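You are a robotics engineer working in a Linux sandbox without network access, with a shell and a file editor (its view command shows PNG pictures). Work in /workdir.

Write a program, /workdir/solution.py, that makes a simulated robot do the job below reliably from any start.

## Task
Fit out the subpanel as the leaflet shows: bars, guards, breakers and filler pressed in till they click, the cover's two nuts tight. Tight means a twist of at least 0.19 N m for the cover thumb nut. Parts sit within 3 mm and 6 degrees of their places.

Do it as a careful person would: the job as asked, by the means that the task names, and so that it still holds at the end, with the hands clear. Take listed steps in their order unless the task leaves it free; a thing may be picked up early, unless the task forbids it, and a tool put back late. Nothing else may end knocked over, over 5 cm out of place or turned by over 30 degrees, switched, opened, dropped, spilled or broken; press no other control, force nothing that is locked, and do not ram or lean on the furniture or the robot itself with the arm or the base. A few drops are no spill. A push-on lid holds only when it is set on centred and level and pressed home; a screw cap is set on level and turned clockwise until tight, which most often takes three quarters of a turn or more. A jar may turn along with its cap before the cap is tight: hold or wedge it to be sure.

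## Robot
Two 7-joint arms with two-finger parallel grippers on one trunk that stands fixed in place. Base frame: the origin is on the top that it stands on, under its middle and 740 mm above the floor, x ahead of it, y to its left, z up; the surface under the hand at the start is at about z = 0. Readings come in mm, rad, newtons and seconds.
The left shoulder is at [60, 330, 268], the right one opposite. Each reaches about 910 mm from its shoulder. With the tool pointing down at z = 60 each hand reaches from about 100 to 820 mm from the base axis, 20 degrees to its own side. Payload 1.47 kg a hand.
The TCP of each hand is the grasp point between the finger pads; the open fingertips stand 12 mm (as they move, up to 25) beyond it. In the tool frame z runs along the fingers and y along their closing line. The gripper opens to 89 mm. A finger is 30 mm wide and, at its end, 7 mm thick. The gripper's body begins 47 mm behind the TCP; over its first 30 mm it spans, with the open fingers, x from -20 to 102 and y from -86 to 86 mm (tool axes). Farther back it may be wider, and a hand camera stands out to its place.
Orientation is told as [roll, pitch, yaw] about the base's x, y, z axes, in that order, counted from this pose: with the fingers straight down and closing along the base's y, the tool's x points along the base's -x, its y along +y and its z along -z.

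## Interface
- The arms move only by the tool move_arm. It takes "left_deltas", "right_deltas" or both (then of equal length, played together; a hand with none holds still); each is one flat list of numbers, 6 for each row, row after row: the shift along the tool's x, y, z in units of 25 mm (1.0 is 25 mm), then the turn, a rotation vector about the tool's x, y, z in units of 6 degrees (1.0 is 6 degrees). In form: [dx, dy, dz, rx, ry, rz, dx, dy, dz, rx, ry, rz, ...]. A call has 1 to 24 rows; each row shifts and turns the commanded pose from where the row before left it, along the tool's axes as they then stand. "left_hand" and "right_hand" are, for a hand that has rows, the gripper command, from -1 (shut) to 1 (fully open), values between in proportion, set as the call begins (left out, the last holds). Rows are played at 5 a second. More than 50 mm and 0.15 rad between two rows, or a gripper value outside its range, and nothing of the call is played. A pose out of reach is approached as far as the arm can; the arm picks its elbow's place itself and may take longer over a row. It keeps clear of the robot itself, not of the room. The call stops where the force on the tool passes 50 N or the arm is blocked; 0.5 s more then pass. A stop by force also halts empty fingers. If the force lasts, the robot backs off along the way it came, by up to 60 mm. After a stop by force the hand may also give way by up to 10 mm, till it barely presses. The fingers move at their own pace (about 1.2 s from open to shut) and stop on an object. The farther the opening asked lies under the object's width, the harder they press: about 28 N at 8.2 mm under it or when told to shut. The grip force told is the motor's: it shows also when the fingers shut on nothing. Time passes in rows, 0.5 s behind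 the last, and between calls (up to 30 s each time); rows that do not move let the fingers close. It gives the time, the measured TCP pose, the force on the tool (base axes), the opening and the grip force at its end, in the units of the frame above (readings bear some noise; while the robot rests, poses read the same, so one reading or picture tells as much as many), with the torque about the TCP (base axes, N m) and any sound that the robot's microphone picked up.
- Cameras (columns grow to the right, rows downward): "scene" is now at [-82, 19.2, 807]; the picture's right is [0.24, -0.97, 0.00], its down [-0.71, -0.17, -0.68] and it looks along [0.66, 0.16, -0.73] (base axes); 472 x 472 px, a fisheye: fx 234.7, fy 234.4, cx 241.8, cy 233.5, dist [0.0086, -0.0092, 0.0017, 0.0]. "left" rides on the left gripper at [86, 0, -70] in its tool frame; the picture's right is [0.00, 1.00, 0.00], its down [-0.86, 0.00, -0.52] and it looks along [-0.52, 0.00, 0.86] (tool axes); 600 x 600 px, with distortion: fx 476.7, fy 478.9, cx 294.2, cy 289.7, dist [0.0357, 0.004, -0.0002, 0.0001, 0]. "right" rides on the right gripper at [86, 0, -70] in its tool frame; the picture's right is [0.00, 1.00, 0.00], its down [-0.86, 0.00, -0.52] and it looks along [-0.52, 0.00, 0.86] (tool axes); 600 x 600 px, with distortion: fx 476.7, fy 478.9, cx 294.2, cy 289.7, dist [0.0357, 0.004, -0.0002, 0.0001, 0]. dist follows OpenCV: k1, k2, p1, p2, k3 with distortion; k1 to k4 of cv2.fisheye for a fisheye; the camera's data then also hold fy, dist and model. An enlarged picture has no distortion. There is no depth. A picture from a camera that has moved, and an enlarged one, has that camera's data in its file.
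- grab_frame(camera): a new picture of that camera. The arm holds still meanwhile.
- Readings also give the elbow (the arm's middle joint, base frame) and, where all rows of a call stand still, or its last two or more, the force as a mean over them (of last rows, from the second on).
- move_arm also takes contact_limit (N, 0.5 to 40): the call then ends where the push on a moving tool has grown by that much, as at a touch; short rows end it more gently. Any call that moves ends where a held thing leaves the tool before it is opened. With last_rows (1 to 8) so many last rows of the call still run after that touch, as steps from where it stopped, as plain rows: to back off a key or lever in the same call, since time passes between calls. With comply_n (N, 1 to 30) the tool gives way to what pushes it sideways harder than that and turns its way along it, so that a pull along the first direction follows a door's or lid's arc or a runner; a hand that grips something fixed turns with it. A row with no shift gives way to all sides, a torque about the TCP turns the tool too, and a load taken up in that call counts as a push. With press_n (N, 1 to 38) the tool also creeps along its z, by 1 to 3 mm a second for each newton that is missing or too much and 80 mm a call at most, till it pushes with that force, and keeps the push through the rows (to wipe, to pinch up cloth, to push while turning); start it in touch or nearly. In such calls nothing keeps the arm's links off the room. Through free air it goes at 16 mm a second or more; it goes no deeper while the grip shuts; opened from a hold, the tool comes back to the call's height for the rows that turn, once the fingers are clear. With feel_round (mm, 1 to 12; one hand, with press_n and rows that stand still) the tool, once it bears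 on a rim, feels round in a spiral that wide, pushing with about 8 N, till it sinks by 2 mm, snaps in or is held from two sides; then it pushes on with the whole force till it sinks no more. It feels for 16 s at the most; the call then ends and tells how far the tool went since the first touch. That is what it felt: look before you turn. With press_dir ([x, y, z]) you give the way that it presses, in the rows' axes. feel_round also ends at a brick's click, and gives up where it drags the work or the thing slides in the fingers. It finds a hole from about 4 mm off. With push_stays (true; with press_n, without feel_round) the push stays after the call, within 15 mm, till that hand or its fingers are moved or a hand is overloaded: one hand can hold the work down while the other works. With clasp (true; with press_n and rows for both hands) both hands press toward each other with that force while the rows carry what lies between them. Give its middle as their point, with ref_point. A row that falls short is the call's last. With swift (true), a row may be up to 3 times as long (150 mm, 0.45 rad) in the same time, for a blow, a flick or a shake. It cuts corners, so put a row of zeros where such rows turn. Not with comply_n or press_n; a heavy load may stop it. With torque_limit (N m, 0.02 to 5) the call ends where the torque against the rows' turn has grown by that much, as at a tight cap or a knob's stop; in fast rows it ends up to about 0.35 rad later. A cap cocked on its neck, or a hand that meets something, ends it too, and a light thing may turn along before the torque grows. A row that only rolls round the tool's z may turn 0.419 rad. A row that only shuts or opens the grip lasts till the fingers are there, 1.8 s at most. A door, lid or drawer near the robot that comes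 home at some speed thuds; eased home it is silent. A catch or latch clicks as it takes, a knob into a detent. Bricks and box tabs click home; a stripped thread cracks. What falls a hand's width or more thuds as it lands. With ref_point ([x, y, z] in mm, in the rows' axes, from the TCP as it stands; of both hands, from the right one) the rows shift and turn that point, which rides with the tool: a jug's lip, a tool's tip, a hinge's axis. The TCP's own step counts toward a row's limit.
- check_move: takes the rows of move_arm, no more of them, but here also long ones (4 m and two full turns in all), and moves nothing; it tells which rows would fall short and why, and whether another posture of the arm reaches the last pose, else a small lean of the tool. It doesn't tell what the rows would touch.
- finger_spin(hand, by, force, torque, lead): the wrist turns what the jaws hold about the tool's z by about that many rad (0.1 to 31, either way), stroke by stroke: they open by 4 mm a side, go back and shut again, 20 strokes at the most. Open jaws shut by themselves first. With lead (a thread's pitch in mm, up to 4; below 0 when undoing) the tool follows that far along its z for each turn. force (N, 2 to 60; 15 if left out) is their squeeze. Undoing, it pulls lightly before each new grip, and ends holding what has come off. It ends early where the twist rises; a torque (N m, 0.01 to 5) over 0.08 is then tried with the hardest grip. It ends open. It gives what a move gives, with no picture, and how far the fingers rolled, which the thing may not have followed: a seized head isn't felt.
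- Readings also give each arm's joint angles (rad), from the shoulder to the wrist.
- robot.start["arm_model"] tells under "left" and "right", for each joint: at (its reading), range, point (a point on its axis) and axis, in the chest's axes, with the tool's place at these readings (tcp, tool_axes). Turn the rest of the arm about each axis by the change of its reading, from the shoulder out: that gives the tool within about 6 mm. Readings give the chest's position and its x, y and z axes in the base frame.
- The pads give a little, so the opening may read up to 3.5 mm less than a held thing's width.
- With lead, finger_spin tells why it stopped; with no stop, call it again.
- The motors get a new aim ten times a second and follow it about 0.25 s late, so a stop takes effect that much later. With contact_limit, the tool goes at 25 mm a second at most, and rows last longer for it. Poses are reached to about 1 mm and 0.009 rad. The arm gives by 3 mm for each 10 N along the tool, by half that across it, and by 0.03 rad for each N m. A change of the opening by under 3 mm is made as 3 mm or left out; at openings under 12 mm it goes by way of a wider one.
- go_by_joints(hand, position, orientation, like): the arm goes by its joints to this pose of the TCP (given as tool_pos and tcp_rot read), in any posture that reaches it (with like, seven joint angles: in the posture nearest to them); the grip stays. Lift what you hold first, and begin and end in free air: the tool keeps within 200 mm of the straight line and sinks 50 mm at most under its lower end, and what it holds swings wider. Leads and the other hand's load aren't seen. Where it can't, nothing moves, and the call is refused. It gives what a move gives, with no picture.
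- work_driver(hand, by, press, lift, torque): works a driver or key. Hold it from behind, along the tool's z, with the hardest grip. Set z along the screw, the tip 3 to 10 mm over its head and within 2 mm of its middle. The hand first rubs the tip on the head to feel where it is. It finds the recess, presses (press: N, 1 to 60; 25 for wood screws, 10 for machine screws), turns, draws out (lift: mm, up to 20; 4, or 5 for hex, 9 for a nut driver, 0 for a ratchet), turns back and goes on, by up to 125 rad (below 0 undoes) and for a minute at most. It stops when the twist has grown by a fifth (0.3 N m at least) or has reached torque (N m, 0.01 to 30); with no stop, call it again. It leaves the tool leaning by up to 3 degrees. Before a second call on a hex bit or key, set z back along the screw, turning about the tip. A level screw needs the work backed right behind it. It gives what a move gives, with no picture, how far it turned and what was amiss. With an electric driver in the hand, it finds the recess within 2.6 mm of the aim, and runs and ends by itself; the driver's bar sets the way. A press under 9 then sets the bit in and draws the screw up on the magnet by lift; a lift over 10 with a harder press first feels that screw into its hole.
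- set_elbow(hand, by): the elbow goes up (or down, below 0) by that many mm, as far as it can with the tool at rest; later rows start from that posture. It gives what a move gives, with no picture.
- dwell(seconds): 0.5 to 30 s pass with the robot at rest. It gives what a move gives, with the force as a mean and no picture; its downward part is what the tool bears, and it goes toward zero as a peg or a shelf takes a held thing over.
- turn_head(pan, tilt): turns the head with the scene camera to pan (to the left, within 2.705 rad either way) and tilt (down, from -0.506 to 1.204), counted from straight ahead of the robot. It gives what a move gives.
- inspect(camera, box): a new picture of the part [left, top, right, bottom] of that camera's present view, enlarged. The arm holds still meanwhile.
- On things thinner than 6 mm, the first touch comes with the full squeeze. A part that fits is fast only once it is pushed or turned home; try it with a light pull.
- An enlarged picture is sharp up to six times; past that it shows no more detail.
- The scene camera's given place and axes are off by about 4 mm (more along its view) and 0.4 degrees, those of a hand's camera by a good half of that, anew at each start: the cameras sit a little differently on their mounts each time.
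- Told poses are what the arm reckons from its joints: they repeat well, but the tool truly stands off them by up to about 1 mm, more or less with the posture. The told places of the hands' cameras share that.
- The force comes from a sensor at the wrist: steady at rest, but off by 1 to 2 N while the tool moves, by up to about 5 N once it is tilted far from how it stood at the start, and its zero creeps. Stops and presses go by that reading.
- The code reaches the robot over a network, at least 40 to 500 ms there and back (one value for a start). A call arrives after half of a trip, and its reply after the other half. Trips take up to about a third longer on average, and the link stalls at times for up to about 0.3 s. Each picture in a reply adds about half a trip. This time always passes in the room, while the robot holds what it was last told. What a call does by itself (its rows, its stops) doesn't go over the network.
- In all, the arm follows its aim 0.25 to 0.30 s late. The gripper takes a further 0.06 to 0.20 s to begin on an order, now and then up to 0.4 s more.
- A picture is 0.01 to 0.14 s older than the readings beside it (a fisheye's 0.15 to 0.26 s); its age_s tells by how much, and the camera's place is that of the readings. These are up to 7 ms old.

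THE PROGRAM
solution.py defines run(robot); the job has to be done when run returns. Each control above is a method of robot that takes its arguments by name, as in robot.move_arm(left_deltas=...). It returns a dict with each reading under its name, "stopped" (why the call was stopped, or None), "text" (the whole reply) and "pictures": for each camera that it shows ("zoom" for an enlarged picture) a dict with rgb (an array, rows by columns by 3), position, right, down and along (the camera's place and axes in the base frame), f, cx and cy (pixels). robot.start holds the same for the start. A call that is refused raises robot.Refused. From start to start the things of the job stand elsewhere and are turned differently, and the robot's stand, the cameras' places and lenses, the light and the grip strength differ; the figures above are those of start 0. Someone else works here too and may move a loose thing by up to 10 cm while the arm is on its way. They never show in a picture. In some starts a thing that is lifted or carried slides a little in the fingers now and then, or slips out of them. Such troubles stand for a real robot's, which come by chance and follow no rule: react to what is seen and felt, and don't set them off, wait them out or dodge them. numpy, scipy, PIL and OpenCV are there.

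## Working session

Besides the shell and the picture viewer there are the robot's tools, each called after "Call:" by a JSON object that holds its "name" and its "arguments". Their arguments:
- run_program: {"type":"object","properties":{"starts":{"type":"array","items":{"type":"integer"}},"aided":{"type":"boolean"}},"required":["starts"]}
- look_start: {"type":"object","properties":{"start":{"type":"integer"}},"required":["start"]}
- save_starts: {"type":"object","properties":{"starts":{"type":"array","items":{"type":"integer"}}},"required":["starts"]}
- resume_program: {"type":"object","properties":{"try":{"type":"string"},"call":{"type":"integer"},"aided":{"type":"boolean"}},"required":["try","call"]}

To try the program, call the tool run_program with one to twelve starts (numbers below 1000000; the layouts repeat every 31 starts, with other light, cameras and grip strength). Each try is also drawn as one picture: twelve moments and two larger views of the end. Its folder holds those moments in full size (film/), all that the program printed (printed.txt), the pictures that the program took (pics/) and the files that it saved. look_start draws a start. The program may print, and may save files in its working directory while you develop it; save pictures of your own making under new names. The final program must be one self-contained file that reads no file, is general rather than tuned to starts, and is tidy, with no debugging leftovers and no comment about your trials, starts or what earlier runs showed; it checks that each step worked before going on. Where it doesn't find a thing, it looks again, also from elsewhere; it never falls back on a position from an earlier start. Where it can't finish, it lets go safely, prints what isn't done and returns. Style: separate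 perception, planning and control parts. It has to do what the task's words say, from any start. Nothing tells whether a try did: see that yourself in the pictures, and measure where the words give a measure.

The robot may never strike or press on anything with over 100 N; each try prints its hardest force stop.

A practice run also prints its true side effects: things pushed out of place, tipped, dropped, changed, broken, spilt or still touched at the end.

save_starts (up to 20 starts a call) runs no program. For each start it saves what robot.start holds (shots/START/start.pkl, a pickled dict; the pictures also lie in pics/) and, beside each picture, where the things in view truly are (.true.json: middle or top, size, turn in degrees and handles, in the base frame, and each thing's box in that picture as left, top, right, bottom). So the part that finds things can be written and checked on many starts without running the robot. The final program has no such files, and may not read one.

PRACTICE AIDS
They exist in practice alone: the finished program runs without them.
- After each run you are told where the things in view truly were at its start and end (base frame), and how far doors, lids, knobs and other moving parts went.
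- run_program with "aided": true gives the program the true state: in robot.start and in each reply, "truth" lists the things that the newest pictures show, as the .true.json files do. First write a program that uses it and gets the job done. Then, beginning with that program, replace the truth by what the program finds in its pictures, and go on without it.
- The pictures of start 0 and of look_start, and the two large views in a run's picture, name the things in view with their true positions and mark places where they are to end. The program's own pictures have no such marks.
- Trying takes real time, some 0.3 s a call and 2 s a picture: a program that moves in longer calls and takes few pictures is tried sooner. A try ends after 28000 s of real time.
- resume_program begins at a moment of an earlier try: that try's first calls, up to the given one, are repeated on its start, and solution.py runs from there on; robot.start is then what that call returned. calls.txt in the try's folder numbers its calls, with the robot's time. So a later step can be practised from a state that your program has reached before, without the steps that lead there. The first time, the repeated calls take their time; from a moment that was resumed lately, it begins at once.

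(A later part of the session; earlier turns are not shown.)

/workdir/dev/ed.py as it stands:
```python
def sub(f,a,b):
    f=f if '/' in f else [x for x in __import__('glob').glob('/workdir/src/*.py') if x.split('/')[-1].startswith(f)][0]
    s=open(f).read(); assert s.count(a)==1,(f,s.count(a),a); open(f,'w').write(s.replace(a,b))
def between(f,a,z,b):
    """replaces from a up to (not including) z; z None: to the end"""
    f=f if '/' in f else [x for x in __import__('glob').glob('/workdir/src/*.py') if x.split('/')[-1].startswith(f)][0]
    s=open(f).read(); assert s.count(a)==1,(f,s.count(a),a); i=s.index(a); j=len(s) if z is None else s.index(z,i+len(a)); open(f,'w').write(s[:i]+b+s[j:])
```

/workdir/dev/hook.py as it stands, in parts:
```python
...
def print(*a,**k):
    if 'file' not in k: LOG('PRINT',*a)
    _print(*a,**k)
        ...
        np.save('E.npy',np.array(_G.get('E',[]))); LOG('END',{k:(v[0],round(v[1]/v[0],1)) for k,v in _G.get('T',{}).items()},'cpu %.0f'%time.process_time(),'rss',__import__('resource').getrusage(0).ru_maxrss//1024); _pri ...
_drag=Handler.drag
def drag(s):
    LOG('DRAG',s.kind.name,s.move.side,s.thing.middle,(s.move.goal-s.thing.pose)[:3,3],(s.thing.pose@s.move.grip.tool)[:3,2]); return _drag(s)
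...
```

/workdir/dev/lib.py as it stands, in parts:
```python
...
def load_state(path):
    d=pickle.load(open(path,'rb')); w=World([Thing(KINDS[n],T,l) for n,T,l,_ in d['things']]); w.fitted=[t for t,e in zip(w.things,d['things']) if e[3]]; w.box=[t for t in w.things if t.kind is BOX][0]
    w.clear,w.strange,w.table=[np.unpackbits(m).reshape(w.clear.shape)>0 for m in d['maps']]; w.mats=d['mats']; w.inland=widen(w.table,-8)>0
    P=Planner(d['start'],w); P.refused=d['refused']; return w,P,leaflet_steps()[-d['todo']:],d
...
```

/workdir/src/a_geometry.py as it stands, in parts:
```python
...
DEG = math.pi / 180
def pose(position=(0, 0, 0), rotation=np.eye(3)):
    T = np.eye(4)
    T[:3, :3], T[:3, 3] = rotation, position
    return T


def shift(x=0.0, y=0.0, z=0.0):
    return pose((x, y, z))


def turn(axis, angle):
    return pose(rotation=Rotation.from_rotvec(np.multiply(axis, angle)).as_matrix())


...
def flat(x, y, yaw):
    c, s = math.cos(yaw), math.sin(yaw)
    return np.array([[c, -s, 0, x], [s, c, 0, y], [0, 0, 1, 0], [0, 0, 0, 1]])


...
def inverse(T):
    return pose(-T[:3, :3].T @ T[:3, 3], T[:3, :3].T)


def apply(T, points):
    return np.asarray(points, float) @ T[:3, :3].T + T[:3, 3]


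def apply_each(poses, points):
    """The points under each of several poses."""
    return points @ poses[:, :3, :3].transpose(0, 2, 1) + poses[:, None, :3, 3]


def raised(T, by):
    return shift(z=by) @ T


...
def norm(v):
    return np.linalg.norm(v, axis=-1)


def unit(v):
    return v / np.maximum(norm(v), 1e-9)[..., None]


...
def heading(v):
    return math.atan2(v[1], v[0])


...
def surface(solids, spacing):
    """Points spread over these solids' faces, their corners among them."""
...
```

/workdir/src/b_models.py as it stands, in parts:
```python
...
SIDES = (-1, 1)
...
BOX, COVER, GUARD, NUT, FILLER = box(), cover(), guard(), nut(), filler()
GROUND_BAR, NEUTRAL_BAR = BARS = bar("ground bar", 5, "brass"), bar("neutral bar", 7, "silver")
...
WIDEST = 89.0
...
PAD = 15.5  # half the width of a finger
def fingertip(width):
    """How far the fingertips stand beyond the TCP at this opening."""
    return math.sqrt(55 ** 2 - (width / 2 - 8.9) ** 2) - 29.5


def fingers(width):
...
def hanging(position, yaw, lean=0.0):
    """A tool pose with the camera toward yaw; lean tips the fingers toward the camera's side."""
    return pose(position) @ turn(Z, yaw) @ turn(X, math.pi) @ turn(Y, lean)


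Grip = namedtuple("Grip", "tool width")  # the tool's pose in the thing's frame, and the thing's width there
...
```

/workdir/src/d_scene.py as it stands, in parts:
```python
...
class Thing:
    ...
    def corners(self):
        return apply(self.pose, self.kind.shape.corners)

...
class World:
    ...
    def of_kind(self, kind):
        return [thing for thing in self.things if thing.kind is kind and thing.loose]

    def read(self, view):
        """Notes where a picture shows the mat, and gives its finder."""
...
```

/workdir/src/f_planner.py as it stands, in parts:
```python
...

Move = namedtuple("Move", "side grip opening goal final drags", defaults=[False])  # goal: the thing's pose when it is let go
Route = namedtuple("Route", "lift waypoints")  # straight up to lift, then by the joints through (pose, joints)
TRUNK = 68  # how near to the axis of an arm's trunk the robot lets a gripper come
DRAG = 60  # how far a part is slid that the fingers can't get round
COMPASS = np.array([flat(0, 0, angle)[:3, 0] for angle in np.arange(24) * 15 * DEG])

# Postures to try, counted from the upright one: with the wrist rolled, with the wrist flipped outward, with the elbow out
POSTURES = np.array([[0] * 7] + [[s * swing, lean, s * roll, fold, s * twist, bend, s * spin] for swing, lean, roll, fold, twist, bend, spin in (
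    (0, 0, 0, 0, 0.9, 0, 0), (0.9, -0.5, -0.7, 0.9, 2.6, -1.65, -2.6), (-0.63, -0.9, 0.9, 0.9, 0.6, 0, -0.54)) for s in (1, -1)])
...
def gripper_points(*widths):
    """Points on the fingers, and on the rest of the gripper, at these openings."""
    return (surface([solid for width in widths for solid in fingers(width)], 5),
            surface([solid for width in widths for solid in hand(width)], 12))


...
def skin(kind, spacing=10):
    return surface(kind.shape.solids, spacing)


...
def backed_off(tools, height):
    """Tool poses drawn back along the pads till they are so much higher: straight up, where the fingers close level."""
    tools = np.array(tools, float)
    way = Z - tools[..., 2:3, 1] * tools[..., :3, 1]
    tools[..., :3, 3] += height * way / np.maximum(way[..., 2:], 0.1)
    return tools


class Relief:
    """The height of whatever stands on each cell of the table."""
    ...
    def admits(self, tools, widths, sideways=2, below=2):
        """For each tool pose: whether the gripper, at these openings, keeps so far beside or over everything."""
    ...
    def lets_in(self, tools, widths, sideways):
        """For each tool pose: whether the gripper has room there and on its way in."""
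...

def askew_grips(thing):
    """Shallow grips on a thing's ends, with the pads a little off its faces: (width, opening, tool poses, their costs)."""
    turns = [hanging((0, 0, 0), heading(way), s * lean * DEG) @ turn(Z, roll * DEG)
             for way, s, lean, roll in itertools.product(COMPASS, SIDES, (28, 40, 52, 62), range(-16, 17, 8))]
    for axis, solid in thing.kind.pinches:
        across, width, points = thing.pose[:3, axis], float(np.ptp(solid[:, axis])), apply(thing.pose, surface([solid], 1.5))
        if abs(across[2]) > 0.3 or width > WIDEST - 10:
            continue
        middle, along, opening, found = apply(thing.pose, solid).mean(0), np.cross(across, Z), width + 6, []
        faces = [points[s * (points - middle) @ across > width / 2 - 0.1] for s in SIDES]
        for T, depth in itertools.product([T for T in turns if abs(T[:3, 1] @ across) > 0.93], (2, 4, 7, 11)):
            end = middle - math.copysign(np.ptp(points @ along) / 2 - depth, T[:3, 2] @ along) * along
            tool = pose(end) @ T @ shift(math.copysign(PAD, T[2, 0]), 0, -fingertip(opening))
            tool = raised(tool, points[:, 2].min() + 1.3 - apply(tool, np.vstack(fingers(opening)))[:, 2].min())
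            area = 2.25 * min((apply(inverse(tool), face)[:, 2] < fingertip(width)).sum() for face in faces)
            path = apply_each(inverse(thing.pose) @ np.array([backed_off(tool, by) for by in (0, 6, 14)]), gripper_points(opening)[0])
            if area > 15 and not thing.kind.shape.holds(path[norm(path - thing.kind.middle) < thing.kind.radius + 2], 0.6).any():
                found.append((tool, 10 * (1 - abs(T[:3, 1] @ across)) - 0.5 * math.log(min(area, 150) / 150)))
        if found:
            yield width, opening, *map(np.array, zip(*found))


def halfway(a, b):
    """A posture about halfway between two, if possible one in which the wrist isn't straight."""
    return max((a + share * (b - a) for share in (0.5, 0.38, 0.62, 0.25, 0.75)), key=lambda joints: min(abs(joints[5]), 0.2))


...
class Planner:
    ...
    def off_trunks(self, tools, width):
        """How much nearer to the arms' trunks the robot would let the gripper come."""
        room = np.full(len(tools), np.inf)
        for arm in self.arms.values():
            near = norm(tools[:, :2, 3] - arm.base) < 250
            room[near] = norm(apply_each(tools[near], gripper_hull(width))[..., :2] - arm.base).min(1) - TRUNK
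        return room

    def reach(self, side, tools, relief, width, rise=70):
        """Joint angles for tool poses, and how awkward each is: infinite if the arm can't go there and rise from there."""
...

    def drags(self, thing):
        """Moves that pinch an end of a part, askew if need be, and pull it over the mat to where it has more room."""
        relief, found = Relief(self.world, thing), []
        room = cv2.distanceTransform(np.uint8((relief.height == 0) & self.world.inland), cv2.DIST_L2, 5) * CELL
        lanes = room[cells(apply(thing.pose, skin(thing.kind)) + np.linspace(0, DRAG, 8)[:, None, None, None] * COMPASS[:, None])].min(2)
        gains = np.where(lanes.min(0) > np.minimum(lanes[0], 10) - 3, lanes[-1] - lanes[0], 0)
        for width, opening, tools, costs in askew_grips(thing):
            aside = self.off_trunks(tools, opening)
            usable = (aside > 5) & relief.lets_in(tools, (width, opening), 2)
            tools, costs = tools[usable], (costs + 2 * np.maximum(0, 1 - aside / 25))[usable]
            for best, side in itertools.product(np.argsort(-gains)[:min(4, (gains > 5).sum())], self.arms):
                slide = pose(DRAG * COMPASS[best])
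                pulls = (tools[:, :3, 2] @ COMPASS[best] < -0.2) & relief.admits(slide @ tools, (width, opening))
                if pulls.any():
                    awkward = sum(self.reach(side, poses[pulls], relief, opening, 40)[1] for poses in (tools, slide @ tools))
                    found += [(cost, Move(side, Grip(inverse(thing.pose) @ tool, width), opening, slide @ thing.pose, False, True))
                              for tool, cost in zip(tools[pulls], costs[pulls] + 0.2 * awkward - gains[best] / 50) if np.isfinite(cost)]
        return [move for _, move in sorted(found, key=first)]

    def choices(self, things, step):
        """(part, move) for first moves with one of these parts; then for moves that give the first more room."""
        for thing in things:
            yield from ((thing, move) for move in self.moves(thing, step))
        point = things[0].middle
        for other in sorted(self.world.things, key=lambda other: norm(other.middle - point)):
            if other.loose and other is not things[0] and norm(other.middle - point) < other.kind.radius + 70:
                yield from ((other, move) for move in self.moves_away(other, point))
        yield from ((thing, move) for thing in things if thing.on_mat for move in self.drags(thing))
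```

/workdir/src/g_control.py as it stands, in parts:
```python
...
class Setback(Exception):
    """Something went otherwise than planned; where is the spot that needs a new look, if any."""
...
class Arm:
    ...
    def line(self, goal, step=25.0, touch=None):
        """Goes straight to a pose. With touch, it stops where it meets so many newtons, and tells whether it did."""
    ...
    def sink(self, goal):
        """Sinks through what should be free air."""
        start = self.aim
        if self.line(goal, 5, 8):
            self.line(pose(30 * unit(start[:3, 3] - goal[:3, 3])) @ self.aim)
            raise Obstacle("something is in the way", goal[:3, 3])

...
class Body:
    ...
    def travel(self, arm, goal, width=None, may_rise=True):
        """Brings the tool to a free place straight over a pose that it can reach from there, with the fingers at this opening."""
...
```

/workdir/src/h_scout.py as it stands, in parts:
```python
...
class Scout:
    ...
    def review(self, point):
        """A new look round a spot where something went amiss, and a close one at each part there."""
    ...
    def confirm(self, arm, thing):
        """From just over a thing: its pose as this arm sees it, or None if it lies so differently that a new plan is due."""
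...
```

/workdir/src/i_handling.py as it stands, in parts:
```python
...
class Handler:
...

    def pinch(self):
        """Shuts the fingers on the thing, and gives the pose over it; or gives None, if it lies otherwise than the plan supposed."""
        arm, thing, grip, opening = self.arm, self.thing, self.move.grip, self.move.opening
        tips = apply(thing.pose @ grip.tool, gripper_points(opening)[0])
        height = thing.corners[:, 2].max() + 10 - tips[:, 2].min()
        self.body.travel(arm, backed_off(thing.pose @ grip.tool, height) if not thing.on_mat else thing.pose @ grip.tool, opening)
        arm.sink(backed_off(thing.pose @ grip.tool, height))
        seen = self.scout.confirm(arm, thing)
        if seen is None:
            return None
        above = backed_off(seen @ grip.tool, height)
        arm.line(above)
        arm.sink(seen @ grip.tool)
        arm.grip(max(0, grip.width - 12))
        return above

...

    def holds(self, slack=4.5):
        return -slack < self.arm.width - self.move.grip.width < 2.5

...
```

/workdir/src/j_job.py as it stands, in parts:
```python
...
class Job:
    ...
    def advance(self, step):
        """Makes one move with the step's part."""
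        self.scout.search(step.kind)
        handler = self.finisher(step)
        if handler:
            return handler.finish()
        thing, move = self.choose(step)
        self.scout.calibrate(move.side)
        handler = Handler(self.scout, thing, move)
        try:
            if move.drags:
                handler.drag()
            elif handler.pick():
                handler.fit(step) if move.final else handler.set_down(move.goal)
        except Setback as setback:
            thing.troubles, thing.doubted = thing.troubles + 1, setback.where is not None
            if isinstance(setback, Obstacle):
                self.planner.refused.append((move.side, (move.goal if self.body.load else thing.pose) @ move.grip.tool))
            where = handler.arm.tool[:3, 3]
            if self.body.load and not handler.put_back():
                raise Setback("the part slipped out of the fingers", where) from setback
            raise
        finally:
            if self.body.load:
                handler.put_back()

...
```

```bash
cd /workdir; export OMP_NUM_THREADS=1 OPENBLAS_NUM_THREADS=1; cat > /tmp/b.py <<'E'
exec(open('/workdir/dev/lib.py').read())
w,P,todo,d=load_state('/workdir/runs/036_start67/s0107.pkl'); P.refused.clear()
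th=w.of_kind(GROUND_BAR)[0]; relief=Relief(w,th)
for width,opening,tools,costs in askew_grips(th):
    off=P.off_trunks(tools,opening); k=np.argsort(-off)[:14]; print(width,len(tools))
    ok=relief.lets_in(tools[k],(width,opening),2); ok0=relief.admits(tools[k],(width,opening),2,0.5); q,aw=P.reach('left',tools[k],relief,opening,40)
    for i,j in enumerate(k):
        T=tools[j]; tips=[apply(T,(math.copysign(PAD,-T[2,0]),s*opening/2,fingertip(opening))) for s in SIDES]
        if off[j]>5: print(' tips',*tips,'z',T[:3,2],'y',T[:3,1],'off %.0f cost %.1f'%(off[j],costs[j]),ok[i],ok0[i],'%.1f'%aw[i],q[i,6].round(2))
E
python3 /tmp/b.py
```

```text
72.0 508
 tips [155.89 306.68   2.16] [150.79 383.92  11.75] z [-0.88  0.   -0.47] y [-0.07  0.99  0.12] off 18 cost 0.8 False False inf 0.0
 tips [150.79 383.92  11.75] [155.89 306.68   2.16] z [-0.88 -0.   -0.47] y [ 0.07 -0.99 -0.12] off 18 cost 0.8 False False 0.6 0.13
 tips [146.29 382.72  21.99] [156.39 307.74   3.  ] z [-0.88 -0.   -0.47] y [ 0.13 -0.96 -0.24] off 17 cost 1.3 False False 0.7 0.27
 tips [156.39 307.74   3.  ] [146.29 382.72  21.99] z [-0.88  0.   -0.47] y [-0.13  0.96  0.24] off 17 cost 1.3 False False 1.2 -2.87
 tips [153.89 306.61   2.16] [148.79 383.85  11.75] z [-0.88  0.   -0.47] y [-0.07  0.99  0.12] off 16 cost 0.5 False False inf 0.0
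 tips [148.79 383.85  11.75] [153.89 306.61   2.16] z [-0.88 -0.   -0.47] y [ 0.07 -0.99 -0.12] off 16 cost 0.5 False False 0.7 0.13
 tips [145.29 382.68  21.99] [155.39 307.7    3.  ] z [-0.88 -0.   -0.47] y [ 0.13 -0.96 -0.24] off 16 cost 1.1 False False 0.7 0.27
 tips [155.39 307.7    3.  ] [145.29 382.68  21.99] z [-0.88  0.   -0.47] y [-0.13  0.96  0.24] off 16 cost 1.1 False False 1.2 -2.87
 tips [155.88 307.15  11.75] [140.81 383.07   2.16] z [-0.85 -0.23 -0.47] y [-0.19  0.97 -0.12] off 16 cost 1.3 False False inf 0.0
 tips [140.81 383.07   2.16] [155.88 307.15  11.75] z [-0.85 -0.23 -0.47] y [ 0.19 -0.97  0.12] off 16 cost 1.3 False False inf 0.0
 tips [161.43 307.55   1.3 ] [141.24 382.9    1.3 ] z [-0.85 -0.23 -0.47] y [-0.26  0.97  0.  ] off 15 cost 1.4 False False inf 0.0
 tips [141.24 382.9    1.3 ] [161.43 307.55   1.3 ] z [-0.85 -0.23 -0.47] y [ 0.26 -0.97  0.  ] off 15 cost 1.4 False False inf 0.0
 tips [152.89 306.57   2.16] [147.79 383.81  11.75] z [-0.88  0.   -0.47] y [-0.07  0.99  0.12] off 15 cost 0.4 False False inf 0.0
 tips [147.79 383.81  11.75] [152.89 306.57   2.16] z [-0.88 -0.   -0.47] y [ 0.07 -0.99 -0.12] off 15 cost 0.4 False False 0.7 0.13
16.0 529
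 tips [156.81 372.69   3.  ] [135.65 375.41   8.36] z [-0.23 -0.85 -0.47] y [-0.96  0.12  0.24] off 14 cost 1.2 False True 1.2 -2.81
 tips [135.54 375.63   8.36] [156.69 378.47   3.  ] z [-0.   -0.88 -0.47] y [ 0.96  0.13 -0.24] off 13 cost 1.2 False False 0.8 0.34
 tips [156.69 378.47   3.  ] [135.54 375.63   8.36] z [-0.   -0.88 -0.47] y [-0.96 -0.13  0.24] off 13 cost 1.2 False True 1.2 -2.8
 tips [156.74 374.2    1.3 ] [135.49 379.9    1.3 ] z [-0.23 -0.85 -0.47] y [-0.97  0.26  0.  ] off 12 cost 1.3 False True inf 0.0
 tips [156.8  375.47   3.  ] [135.66 372.63   8.36] z [-0.   -0.88 -0.47] y [-0.96 -0.13  0.24] off 12 cost 0.8 False True 1.2 -2.8
 tips [135.66 372.63   8.36] [156.8  375.47   3.  ] z [-0.   -0.88 -0.47] y [ 0.96  0.13 -0.24] off 12 cost 0.8 False False 0.9 0.34
 tips [156.94 371.93   2.16] [135.52 376.18   4.86] z [-0.23 -0.85 -0.47] y [-0.97  0.19  0.12] off 12 cost 0.9 False True 1.7 -2.95
 tips [135.15 378.33   4.86] [156.93 379.77   2.16] z [-0.   -0.88 -0.47] y [ 0.99  0.07 -0.12] off 12 cost 1.2 False False 0.9 0.2
 tips [156.93 379.77   2.16] [135.15 378.33   4.86] z [-0.   -0.88 -0.47] y [-0.99 -0.07  0.12] off 12 cost 1.2 False True 1.7 -2.95
 tips [135.65 375.41   8.36] [156.81 372.69   3.  ] z [-0.23 -0.85 -0.47] y [ 0.96 -0.12 -0.24] off 12 cost 1.2 False False 0.9 0.33
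 tips [156.69 378.92   2.82] [135.54 375.18   7.6 ] z [-0.   -0.79 -0.62] y [-0.96 -0.17  0.22] off 11 cost 1.2 False True 1.2 -2.76
 tips [135.54 375.18   7.6 ] [156.69 378.92   2.82] z [-0.   -0.79 -0.62] y [ 0.96  0.17 -0.22] off 11 cost 1.2 False False 1.2 0.38
 tips [156.86 371.2    1.3 ] [135.61 376.9    1.3 ] z [-0.23 -0.85 -0.47] y [-0.97  0.26  0.  ] off 11 cost 0.9 False True inf 0.0
 tips [157.01 377.77   2.16] [135.22 376.33   4.86] z [-0.   -0.88 -0.47] y [-0.99 -0.07  0.12] off 11 cost 0.8 False True 1.7 -2.95
```

```bash
cd /workdir; export OMP_NUM_THREADS=1 OPENBLAS_NUM_THREADS=1; cat > /tmp/e.py <<'E'
exec(open('/workdir/dev/ed.py').read())
between('f_pl','''def askew_grips(thing):''','''def halfway(a, b):''','''def askew_grips(thing):
    """Shallow grips on a thing's ends, with the pads a little off its faces: (width, opening, tool poses, their costs)."""
    turns = [hanging((0, 0, 0), heading(way), s * lean * DEG) @ turn(Z, roll * DEG)
             for way, s, lean, roll in itertools.product(COMPASS, SIDES, (28, 42, 54, 65), (-16, -10, 0, 10, 16))]
    for axis, solid in thing.kind.pinches:
        across, width, points = thing.pose[:3, axis], float(np.ptp(solid[:, axis])), apply(thing.pose, surface([solid], 1.5))
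        if abs(across[2]) > 0.3 or width > WIDEST - 10:
            continue
        middle, along, opening, found = apply(thing.pose, solid).mean(0), np.cross(across, Z), width + 8, []
        faces = [points[s * (points - middle) @ across > width / 2 - 0.1] for s in SIDES]
        for T, depth, aside in itertools.product([T for T in turns if abs(T[:3, 1] @ across) > 0.93], (2, 4, 8), (-3, -1.5, 0, 1.5, 3)):
            end = middle - math.copysign(np.ptp(points @ along) / 2 - depth, T[:3, 2] @ along) * along
            tool = pose(end) @ T @ shift(math.copysign(PAD, T[2, 0]), aside, -fingertip(opening))
            tool = raised(tool, points[:, 2].min() + 1.3 - apply(tool, np.vstack(fingers(opening)))[:, 2].min())
            pinched = [apply(inverse(tool), face) for face in faces]
            area = 2.25 * min(((np.abs(face[:, 0]) < PAD) & (face[:, 2] < fingertip(width))).sum() for face in pinched)
            path = apply_each(inverse(thing.pose) @ np.array([backed_off(tool, by) for by in (0, 6, 14)]), gripper_points(opening)[0])
            if area > 15 and not thing.kind.shape.holds(path[norm(path - thing.kind.middle) < thing.kind.radius + 2], 0.6).any():
                found.append((tool, 10 * (1 - abs(T[:3, 1] @ across)) - 0.5 * math.log(min(area, 150) / 150) + abs(aside) / 20))
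        if found:
            yield width, opening, *map(np.array, zip(*found))


''')
sub('f_pl','relief.lets_in(tools, (width, opening), 2)\n            tools, costs','relief.admits(tools, (width, opening), 3, 1)\n            tools, costs')
sub('f_pl','relief.admits(slide @ tools, (width, opening))','relief.admits(slide @ tools, (width, opening), 3, 1)')
sub('f_pl','(costs + 2 * np.maximum(0, 1 - aside / 25))[usable]','(costs + np.maximum(0, 4 - aside / 5))[usable]')
E
python3 /tmp/e.py; python3 /tmp/a.py
```

```text
30 2.624372959136963 [146.89 345.06   6.5 ]
left tips [159.33 380.43   2.28] [135.7  377.98   5.66] z [-0.   -0.81 -0.59] y [-0.98 -0.1   0.14] off 11 -2.88
left tips [159.41 378.43   2.28] [135.78 375.98   5.66] z [-0.   -0.81 -0.59] y [-0.98 -0.1   0.14] off 10 -2.88
left tips [159.31 374.94   2.28] [135.85 378.69   5.66] z [-0.21 -0.78 -0.59] y [-0.98  0.16  0.14] off 11 -2.89
left tips [157.86 380.27   2.28] [134.22 377.82   5.66] z [-0.   -0.81 -0.59] y [-0.98 -0.1   0.14] off 9 -2.88
left tips [157.93 378.27   2.28] [134.3  375.82   5.66] z [-0.   -0.81 -0.59] y [-0.98 -0.1   0.14] off 8 -2.88
left tips [157.85 375.17   2.28] [134.38 378.92   5.66] z [-0.21 -0.78 -0.59] y [-0.98  0.16  0.14] off 10 -2.9
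left tips [159.47 370.94   2.28] [136.   374.69   5.66] z [-0.21 -0.78 -0.59] y [-0.98  0.16  0.14] off 9 -2.89
left tips [159.56 374.43   2.28] [135.93 371.98   5.66] z [-0.   -0.81 -0.59] y [-0.98 -0.1   0.14] off 8 -2.88
left tips [158.   371.18   2.28] [134.54 374.93   5.66] z [-0.21 -0.78 -0.59] y [-0.98  0.16  0.14] off 8 -2.89
left tips [158.09 374.28   2.28] [134.45 371.83   5.66] z [-0.   -0.81 -0.59] y [-0.98 -0.1   0.14] off 7 -2.88
left tips [159.37 376.36   2.59] [135.81 377.58   7.02] z [-0.17 -0.65 -0.74] y [-0.98  0.05  0.18] off 8 -2.73
left tips [156.38 375.41   2.28] [132.92 379.16   5.66] z [-0.21 -0.78 -0.59] y [-0.98  0.16  0.14] off 9 -2.9
left tips [156.38 380.12   2.28] [132.74 377.67   5.66] z [-0.   -0.81 -0.59] y [-0.98 -0.1   0.14] off 8 -2.88
left tips [156.46 378.12   2.28] [132.82 375.67   5.66] z [-0.   -0.81 -0.59] y [-0.98 -0.1   0.14] off 7 -2.88
left tips [159.41 375.29   2.11] [135.78 378.42   4.9 ] z [-0.17 -0.65 -0.74] y [-0.98  0.13  0.12] off 7 -2.84
left tips [159.33 377.29   2.11] [135.7  380.42   4.9 ] z [-0.17 -0.65 -0.74] y [-0.98  0.13  0.12] off 8 -2.84
```

```bash
cd /workdir; export OMP_NUM_THREADS=1 OPENBLAS_NUM_THREADS=1; cat > /tmp/e.py <<'E'
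exec(open('/workdir/dev/ed.py').read())
between('f_pl','''def askew_grips(thing):''','''def halfway(a, b):''','''def shoving_poses(thing, way):
    """Poses of the shut fingers just behind a thing, low over the mat, from which they can push it this way."""
    points, tips, aside = apply(thing.pose, skin(thing.kind, 2)), surface(fingers(0), 2), np.cross(Z, way)
    for yaw, s, lean, roll, by in itertools.product((-30, -15, 0, 15, 30), SIDES, (15, 30, 45, 60), (-20, 0, 20), (-4, 0, 4)):
        T = hanging((0, 0, 0), heading(s * way) + yaw * DEG, s * lean * DEG) @ turn(Z, roll * DEG)
        low = apply(T, tips)
        floor = low[:, 2].min()
        low = low[low[:, 2] < floor + points[:, 2].max() - 2.5]
        front = low[low @ way > (low @ way).max() - 3].mean(0)
        yield pose(way * ((points @ way).min() - (low @ way).max() - 3) + aside * ((thing.middle - front) @ aside + by) + Z * (2.5 - floor)) @ T


''')
E
python3 /tmp/e.py; cat > /tmp/b.py <<'E'
exec(open('/workdir/dev/lib.py').read())
w,P,todo,d=load_state('/workdir/runs/036_start67/s0107.pkl'); P.refused.clear()
th=w.of_kind(GROUND_BAR)[0]; relief=Relief(w,th)
for ang in (-90,-82,-75):
  way=flat(0,0,ang*DEG)[:3,0]; tools=np.array(list(shoving_poses(th,way)))
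  for L in (45,63):
    path=[pose(way*s)@tools for s in np.linspace(0,L,5)]
    off=np.min([P.off_trunks(p,0) for p in path],0); ok=np.all([relief.admits(p,(0,),3) for p in path],0)
    k=[j for j in np.argsort(-off) if ok[j]][:25]
    aw=np.array([P.reach('left',p[k],relief,0,40)[1] for p in path[::4]]).T
    print(ang,L)
    for i,j in list((i,j) for i,j in enumerate(k) if np.isfinite(aw[i]).all())[:4]:
        T=tools[j]; print('  p',apply(T,(0,0,fingertip(0))),'z',T[:3,2],'y',T[:3,1],'off %.0f'%off[j],aw[i])
E
python3 /tmp/b.py
```

```text
-90 45
  p [150.05 382.52  17.19] z [-0.22 -0.84 -0.5 ] y [-0.95  0.08  0.3 ] off 9 [0.12 1.15]
  p [146.05 382.52  17.19] z [-0.22 -0.84 -0.5 ] y [-0.95  0.08  0.3 ] off 7 [0.13 1.27]
  p [141.19 385.55  14.49] z [-0.35 -0.61 -0.71] y [-0.93  0.26  0.24] off 6 [0.42 1.63]
  p [142.05 382.52  17.19] z [-0.22 -0.84 -0.5 ] y [-0.95  0.08  0.3 ] off 5 [0.24 1.39]
-90 63
-82 45
  p [133.64 382.6   17.19] z [-0.32 -0.8  -0.5 ] y [-0.94  0.19  0.3 ] off 11 [0.7  1.11]
  p [144.78 382.8   17.19] z [-0.11 -0.86 -0.5 ] y [-0.95 -0.06  0.3 ] off 1 [0.12 1.58]
  p [139.55 385.12  14.49] z [-0.26 -0.66 -0.71] y [-0.96  0.13  0.24] off 0 [0.47 1.96]
-82 63
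-75 45
  p [136.88 382.83  17.19] z [-0.22 -0.84 -0.5 ] y [-0.95  0.08  0.3 ] off 10 [0.47 1.12]
  p [133.02 381.79  17.19] z [-0.22 -0.84 -0.5 ] y [-0.95  0.08  0.3 ] off 7 [0.67 1.28]
  p [129.15 380.76  17.19] z [-0.22 -0.84 -0.5 ] y [-0.95  0.08  0.3 ] off 4 [0.87 1.43]
-75 63
```

```bash
cd /workdir; export OMP_NUM_THREADS=1 OPENBLAS_NUM_THREADS=1; cat > /tmp/e.py <<'E'
exec(open('/workdir/dev/ed.py').read())
between('f_pl','''def shoving_poses(thing, way):''','''def halfway(a, b):''','''def straddles(thing):
    """Ways to set the open fingers just round a thing's ends, a little askew: (width, opening, tool poses, their costs)."""
    turns = [hanging((0, 0, 0), yaw * DEG, s * lean * DEG) @ turn(Z, roll * DEG)
             for yaw, s, lean, roll in itertools.product(range(0, 360, 10), SIDES, (28, 40, 52, 62), (-18, -10, 0, 10, 18))]
    for axis, solid in thing.kind.pinches:
        across, width, points = thing.pose[:3, axis], float(np.ptp(solid[:, axis])), apply(thing.pose, surface([solid], 1.5))
        if abs(across[2]) > 0.3 or width > WIDEST - 10:
            continue
        middle, along, opening, found = apply(thing.pose, solid).mean(0), np.cross(across, Z), width + 6, []
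        faces = [points[s * (points - middle) @ across > width / 2 - 0.1] for s in SIDES]
        for T, depth in itertools.product([T for T in turns if abs(T[:3, 1] @ across) > 0.92], (2, 4, 7, 11)):
            end = middle - math.copysign(np.ptp(points @ along) / 2 - depth, T[:3, 2] @ along) * along
            tool = pose(end) @ T @ shift(math.copysign(PAD, T[2, 0]), 0, -fingertip(opening))
            tool = raised(tool, points[:, 2].min() + 1.3 - apply(tool, np.vstack(fingers(opening)))[:, 2].min())
            beside = [apply(inverse(tool), face) for face in faces]
            area = 2.25 * min(((np.abs(face[:, 0]) < PAD) & (face[:, 2] < fingertip(opening))).sum() for face in beside)
            path = apply_each(inverse(thing.pose) @ np.array([backed_off(tool, by) for by in (0, 6, 14)]), gripper_points(opening)[0])
            if area > 12 and not thing.kind.shape.holds(path[norm(path - thing.kind.middle) < thing.kind.radius + 2], 0.6).any():
                found.append((tool, -math.log(min(area, 100) / 100)))
        if found:
            yield width, opening, *map(np.array, zip(*found))


''')
between('f_pl','''    def drags(self, thing):''','''    def choices(self, things, step):''','''    def rakes(self, thing):
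        """Moves that draw an end of a part sideways with the open fingers, away from a trunk that leaves no room for a grip."""
        relief, found = Relief(self.world, thing), []
        for (width, opening, tools, costs), s in itertools.product(straddles(thing), SIDES):
            slides = np.array([pose(RAKE * unit(s * tool[:3, 1] * (1, 1, 0))) for tool in tools])
            before, after = (np.minimum(self.off_trunks(poses, opening), 60) for poses in (tools, slides @ tools))
            some = np.nonzero((before > 5) & (after > before + 10))[0]
            for poses in (tools, slides @ tools):
                some = some[relief.admits(poses[some], (opening,), 2, 1)]
            for side in self.arms if len(some) else ():
                awkward = self.reach(side, tools[some], relief, opening, 40)[1]
                found += [(costs[k] + max(0, 8 - before[k] / 2.5) + 0.2 * more,
                           Move(side, Grip(inverse(thing.pose) @ tools[k], width), opening, slides[k] @ thing.pose, False, True))
                          for k, more in zip(some, awkward) if np.isfinite(more)]
        return [move for _, move in sorted(found, key=first)]

''')
sub('f_pl','for move in self.drags(thing))','for move in self.rakes(thing))')
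sub('f_pl','final drags", defaults','final rakes", defaults')
between('f_pl','DRAG = 60 ','\n# Postures to try','RAKE = 24  # how far a part is drawn away from a trunk at a time\n')
sub('j_job','''            if move.drags:
                handler.drag()
''','''            if move.rakes:
                handler.rake()
''')
between('i_h','''    def pinch(self):''','''    def holds(self, slack=4.5):''','''    def straddle(self):
        """Sets the open fingers round the thing, and gives the pose over it; or None, if it lies otherwise than the plan supposed."""
        arm, thing, grip, opening = self.arm, self.thing, self.move.grip, self.move.opening
        tips = apply(thing.pose @ grip.tool, gripper_points(opening)[0])
        height = thing.corners[:, 2].max() + 10 - tips[:, 2].min()
        self.body.travel(arm, backed_off(thing.pose @ grip.tool, height) if not thing.on_mat else thing.pose @ grip.tool, opening)
        arm.sink(backed_off(thing.pose @ grip.tool, height))
        seen = self.scout.confirm(arm, thing)
        if seen is None:
            return None
        above = backed_off(seen @ grip.tool, height)
        arm.line(above)
        arm.sink(seen @ grip.tool)
        return above

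    def pick(self):
        """Takes the thing, and tells whether it did."""
        arm, grip, above = self.arm, self.move.grip, self.straddle()
        if above is None:
            return False
        arm.grip(max(0, grip.width - 12))
        if not self.holds(3 if self.kind is NUT else 2):
            self.body.planner.refused.append((arm.side, arm.aim))
            arm.grip(self.move.opening)
            arm.line(above)
            raise Setback("the fingers didn't shut on the part", self.thing.middle)
        self.world.things.remove(self.thing)
        self.body.load = Thing(self.kind, inverse(grip.tool))
        return True

    def rake(self):
        """Draws the thing over the mat with the open fingers, and sees how it has come to lie."""
        arm, slide, above = self.arm, self.move.goal @ inverse(self.thing.pose), self.straddle()
        if above is None:
            return
        self.body.planner.refused.append((arm.side, arm.aim))  # once is enough in this way
        arm.line(slide @ arm.aim, 3, 10)
        arm.line(pose(above[:3, 3] - (self.thing.pose @ self.move.grip.tool)[:3, 3]) @ arm.aim, 5)
        self.world.things.remove(self.thing)
        self.scout.review(self.thing.middle)

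''')
E
python3 /tmp/e.py; sed -i 's/P.drags/P.rakes/; s/T\[:3,1\],.off/T[:3,1],(m.goal-th.pose)[:2,3],'"'"'off/' /tmp/a.py; python3 /tmp/a.py; sed -i 's/Handler\.drag/Handler.rake/' dev/hook.py
```

```text
16 1.528160810470581 [146.89 345.06   6.5 ]
left tips [156.94 376.05   2.37] [135.29 378.05   5.75] z [-0.15 -0.87 -0.47] y [-0.98  0.09  0.15] [23.9 -2.2] off 13 -2.91
left tips [157.05 373.05   2.37] [135.41 375.05   5.75] z [-0.15 -0.87 -0.47] y [-0.98  0.09  0.15] [23.9 -2.2] off 11 -2.91
left tips [156.95 377.95   2.37] [135.28 376.15   5.75] z [-0.   -0.88 -0.47] y [-0.98 -0.08  0.15] [23.92  1.98] off 11 -2.91
left tips [156.63 379.81   2.37] [135.6  374.28   5.75] z [ 0.15 -0.87 -0.47] y [-0.96 -0.25  0.15] [23.21  6.1 ] off 11 -2.91
left tips [156.55 381.81   2.37] [135.53 376.28   5.75] z [ 0.15 -0.87 -0.47] y [-0.96 -0.25  0.15] [23.21  6.1 ] off 11 -2.91
left tips [157.06 374.95   2.37] [135.4  373.15   5.75] z [-0.   -0.88 -0.47] y [-0.98 -0.08  0.15] [23.92  1.98] off 10 -2.91
left tips [156.74 376.82   2.37] [135.72 371.29   5.75] z [ 0.15 -0.87 -0.47] y [-0.96 -0.25  0.15] [23.21  6.1 ] off 9 -2.91
left tips [156.99 376.33   2.26] [135.24 377.77   5.27] z [-0.14 -0.78 -0.62] y [-0.99  0.07  0.14] [23.95 -1.59] off 9 -2.88
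left tips [156.95 378.23   2.26] [135.28 375.87   5.27] z [-0.   -0.79 -0.62] y [-0.98 -0.11  0.14] [23.86  2.59] off 9 -2.87
left tips [156.87 380.22   2.26] [135.21 377.87   5.27] z [-0.   -0.79 -0.62] y [-0.98 -0.11  0.14] [23.86  2.59] off 10 -2.87
left tips [157.22 370.95   2.37] [135.55 369.16   5.75] z [-0.   -0.88 -0.47] y [-0.98 -0.08  0.15] [23.92  1.98] off 8 -2.91
left tips [157.1  373.33   2.26] [135.36 374.77   5.27] z [-0.14 -0.78 -0.62] y [-0.99  0.07  0.14] [23.95 -1.59] off 8 -2.88
left tips [157.06 375.23   2.26] [135.4  372.88   5.27] z [-0.   -0.79 -0.62] y [-0.98 -0.11  0.14] [23.86  2.59] off 7 -2.87
left tips [156.9  372.82   2.37] [135.87 367.29   5.75] z [ 0.15 -0.87 -0.47] y [-0.96 -0.25  0.15] [23.21  6.1 ] off 6 -2.91
left tips [157.22 371.23   2.26] [135.55 368.88   5.27] z [-0.   -0.79 -0.62] y [-0.98 -0.11  0.14] [23.86  2.59] off 6 -2.87
left tips [156.58 375.45   9.21] [135.65 378.64   3.21] z [-0.   -0.88 -0.47] y [-0.95  0.15 -0.27] [23.73 -3.62] off 6 2.88
```

```bash
cd /workdir; ls; wc -l src/*; ls runs | tail -5; cat /tmp/a.py
```

```text
data
dev
mockout
pics
runs
shots
solution.py
src
src_bak1
src_bak2
src_bak3
src_bak4
src_bak5
src_bak6
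src_bak7
src_bak8
src_bak9
start0
states
   184 src/a_geometry.py
   227 src/b_models.py
   184 src/c_matching.py
   445 src/d_scene.py
   158 src/d_tumbled.py
    77 src/e_kinematics.py
   523 src/f_planner.py
   223 src/g_control.py
   219 src/h_scout.py
   232 src/i_handling.py
   142 src/j_job.py
  2614 total
036_start89
037_start67
038_start67
039_start67
040_start67
exec(open('/workdir/dev/lib.py').read())
w,P,todo,d=load_state('/workdir/runs/036_start67/s0107.pkl'); P.refused.clear()
th=w.of_kind(GROUND_BAR)[0]; t=time.time(); ms=P.rakes(th); print(len(ms),time.time()-t, th.middle)
for m in ms[:16]:
    T=th.pose@m.grip.tool; tips=[apply(T,(math.copysign(PAD,-T[2,0]),s*m.opening/2,fingertip(m.opening))) for s in SIDES]
    print(m.side,'tips',*tips,'z',T[:3,2],'y',T[:3,1],(m.goal-th.pose)[:2,3],'off %.0f'%P.off_trunks(T[None],m.opening)[0],P.reach(m.side,T,Relief(w,th),m.opening,40)[0][0,6].round(2))
```

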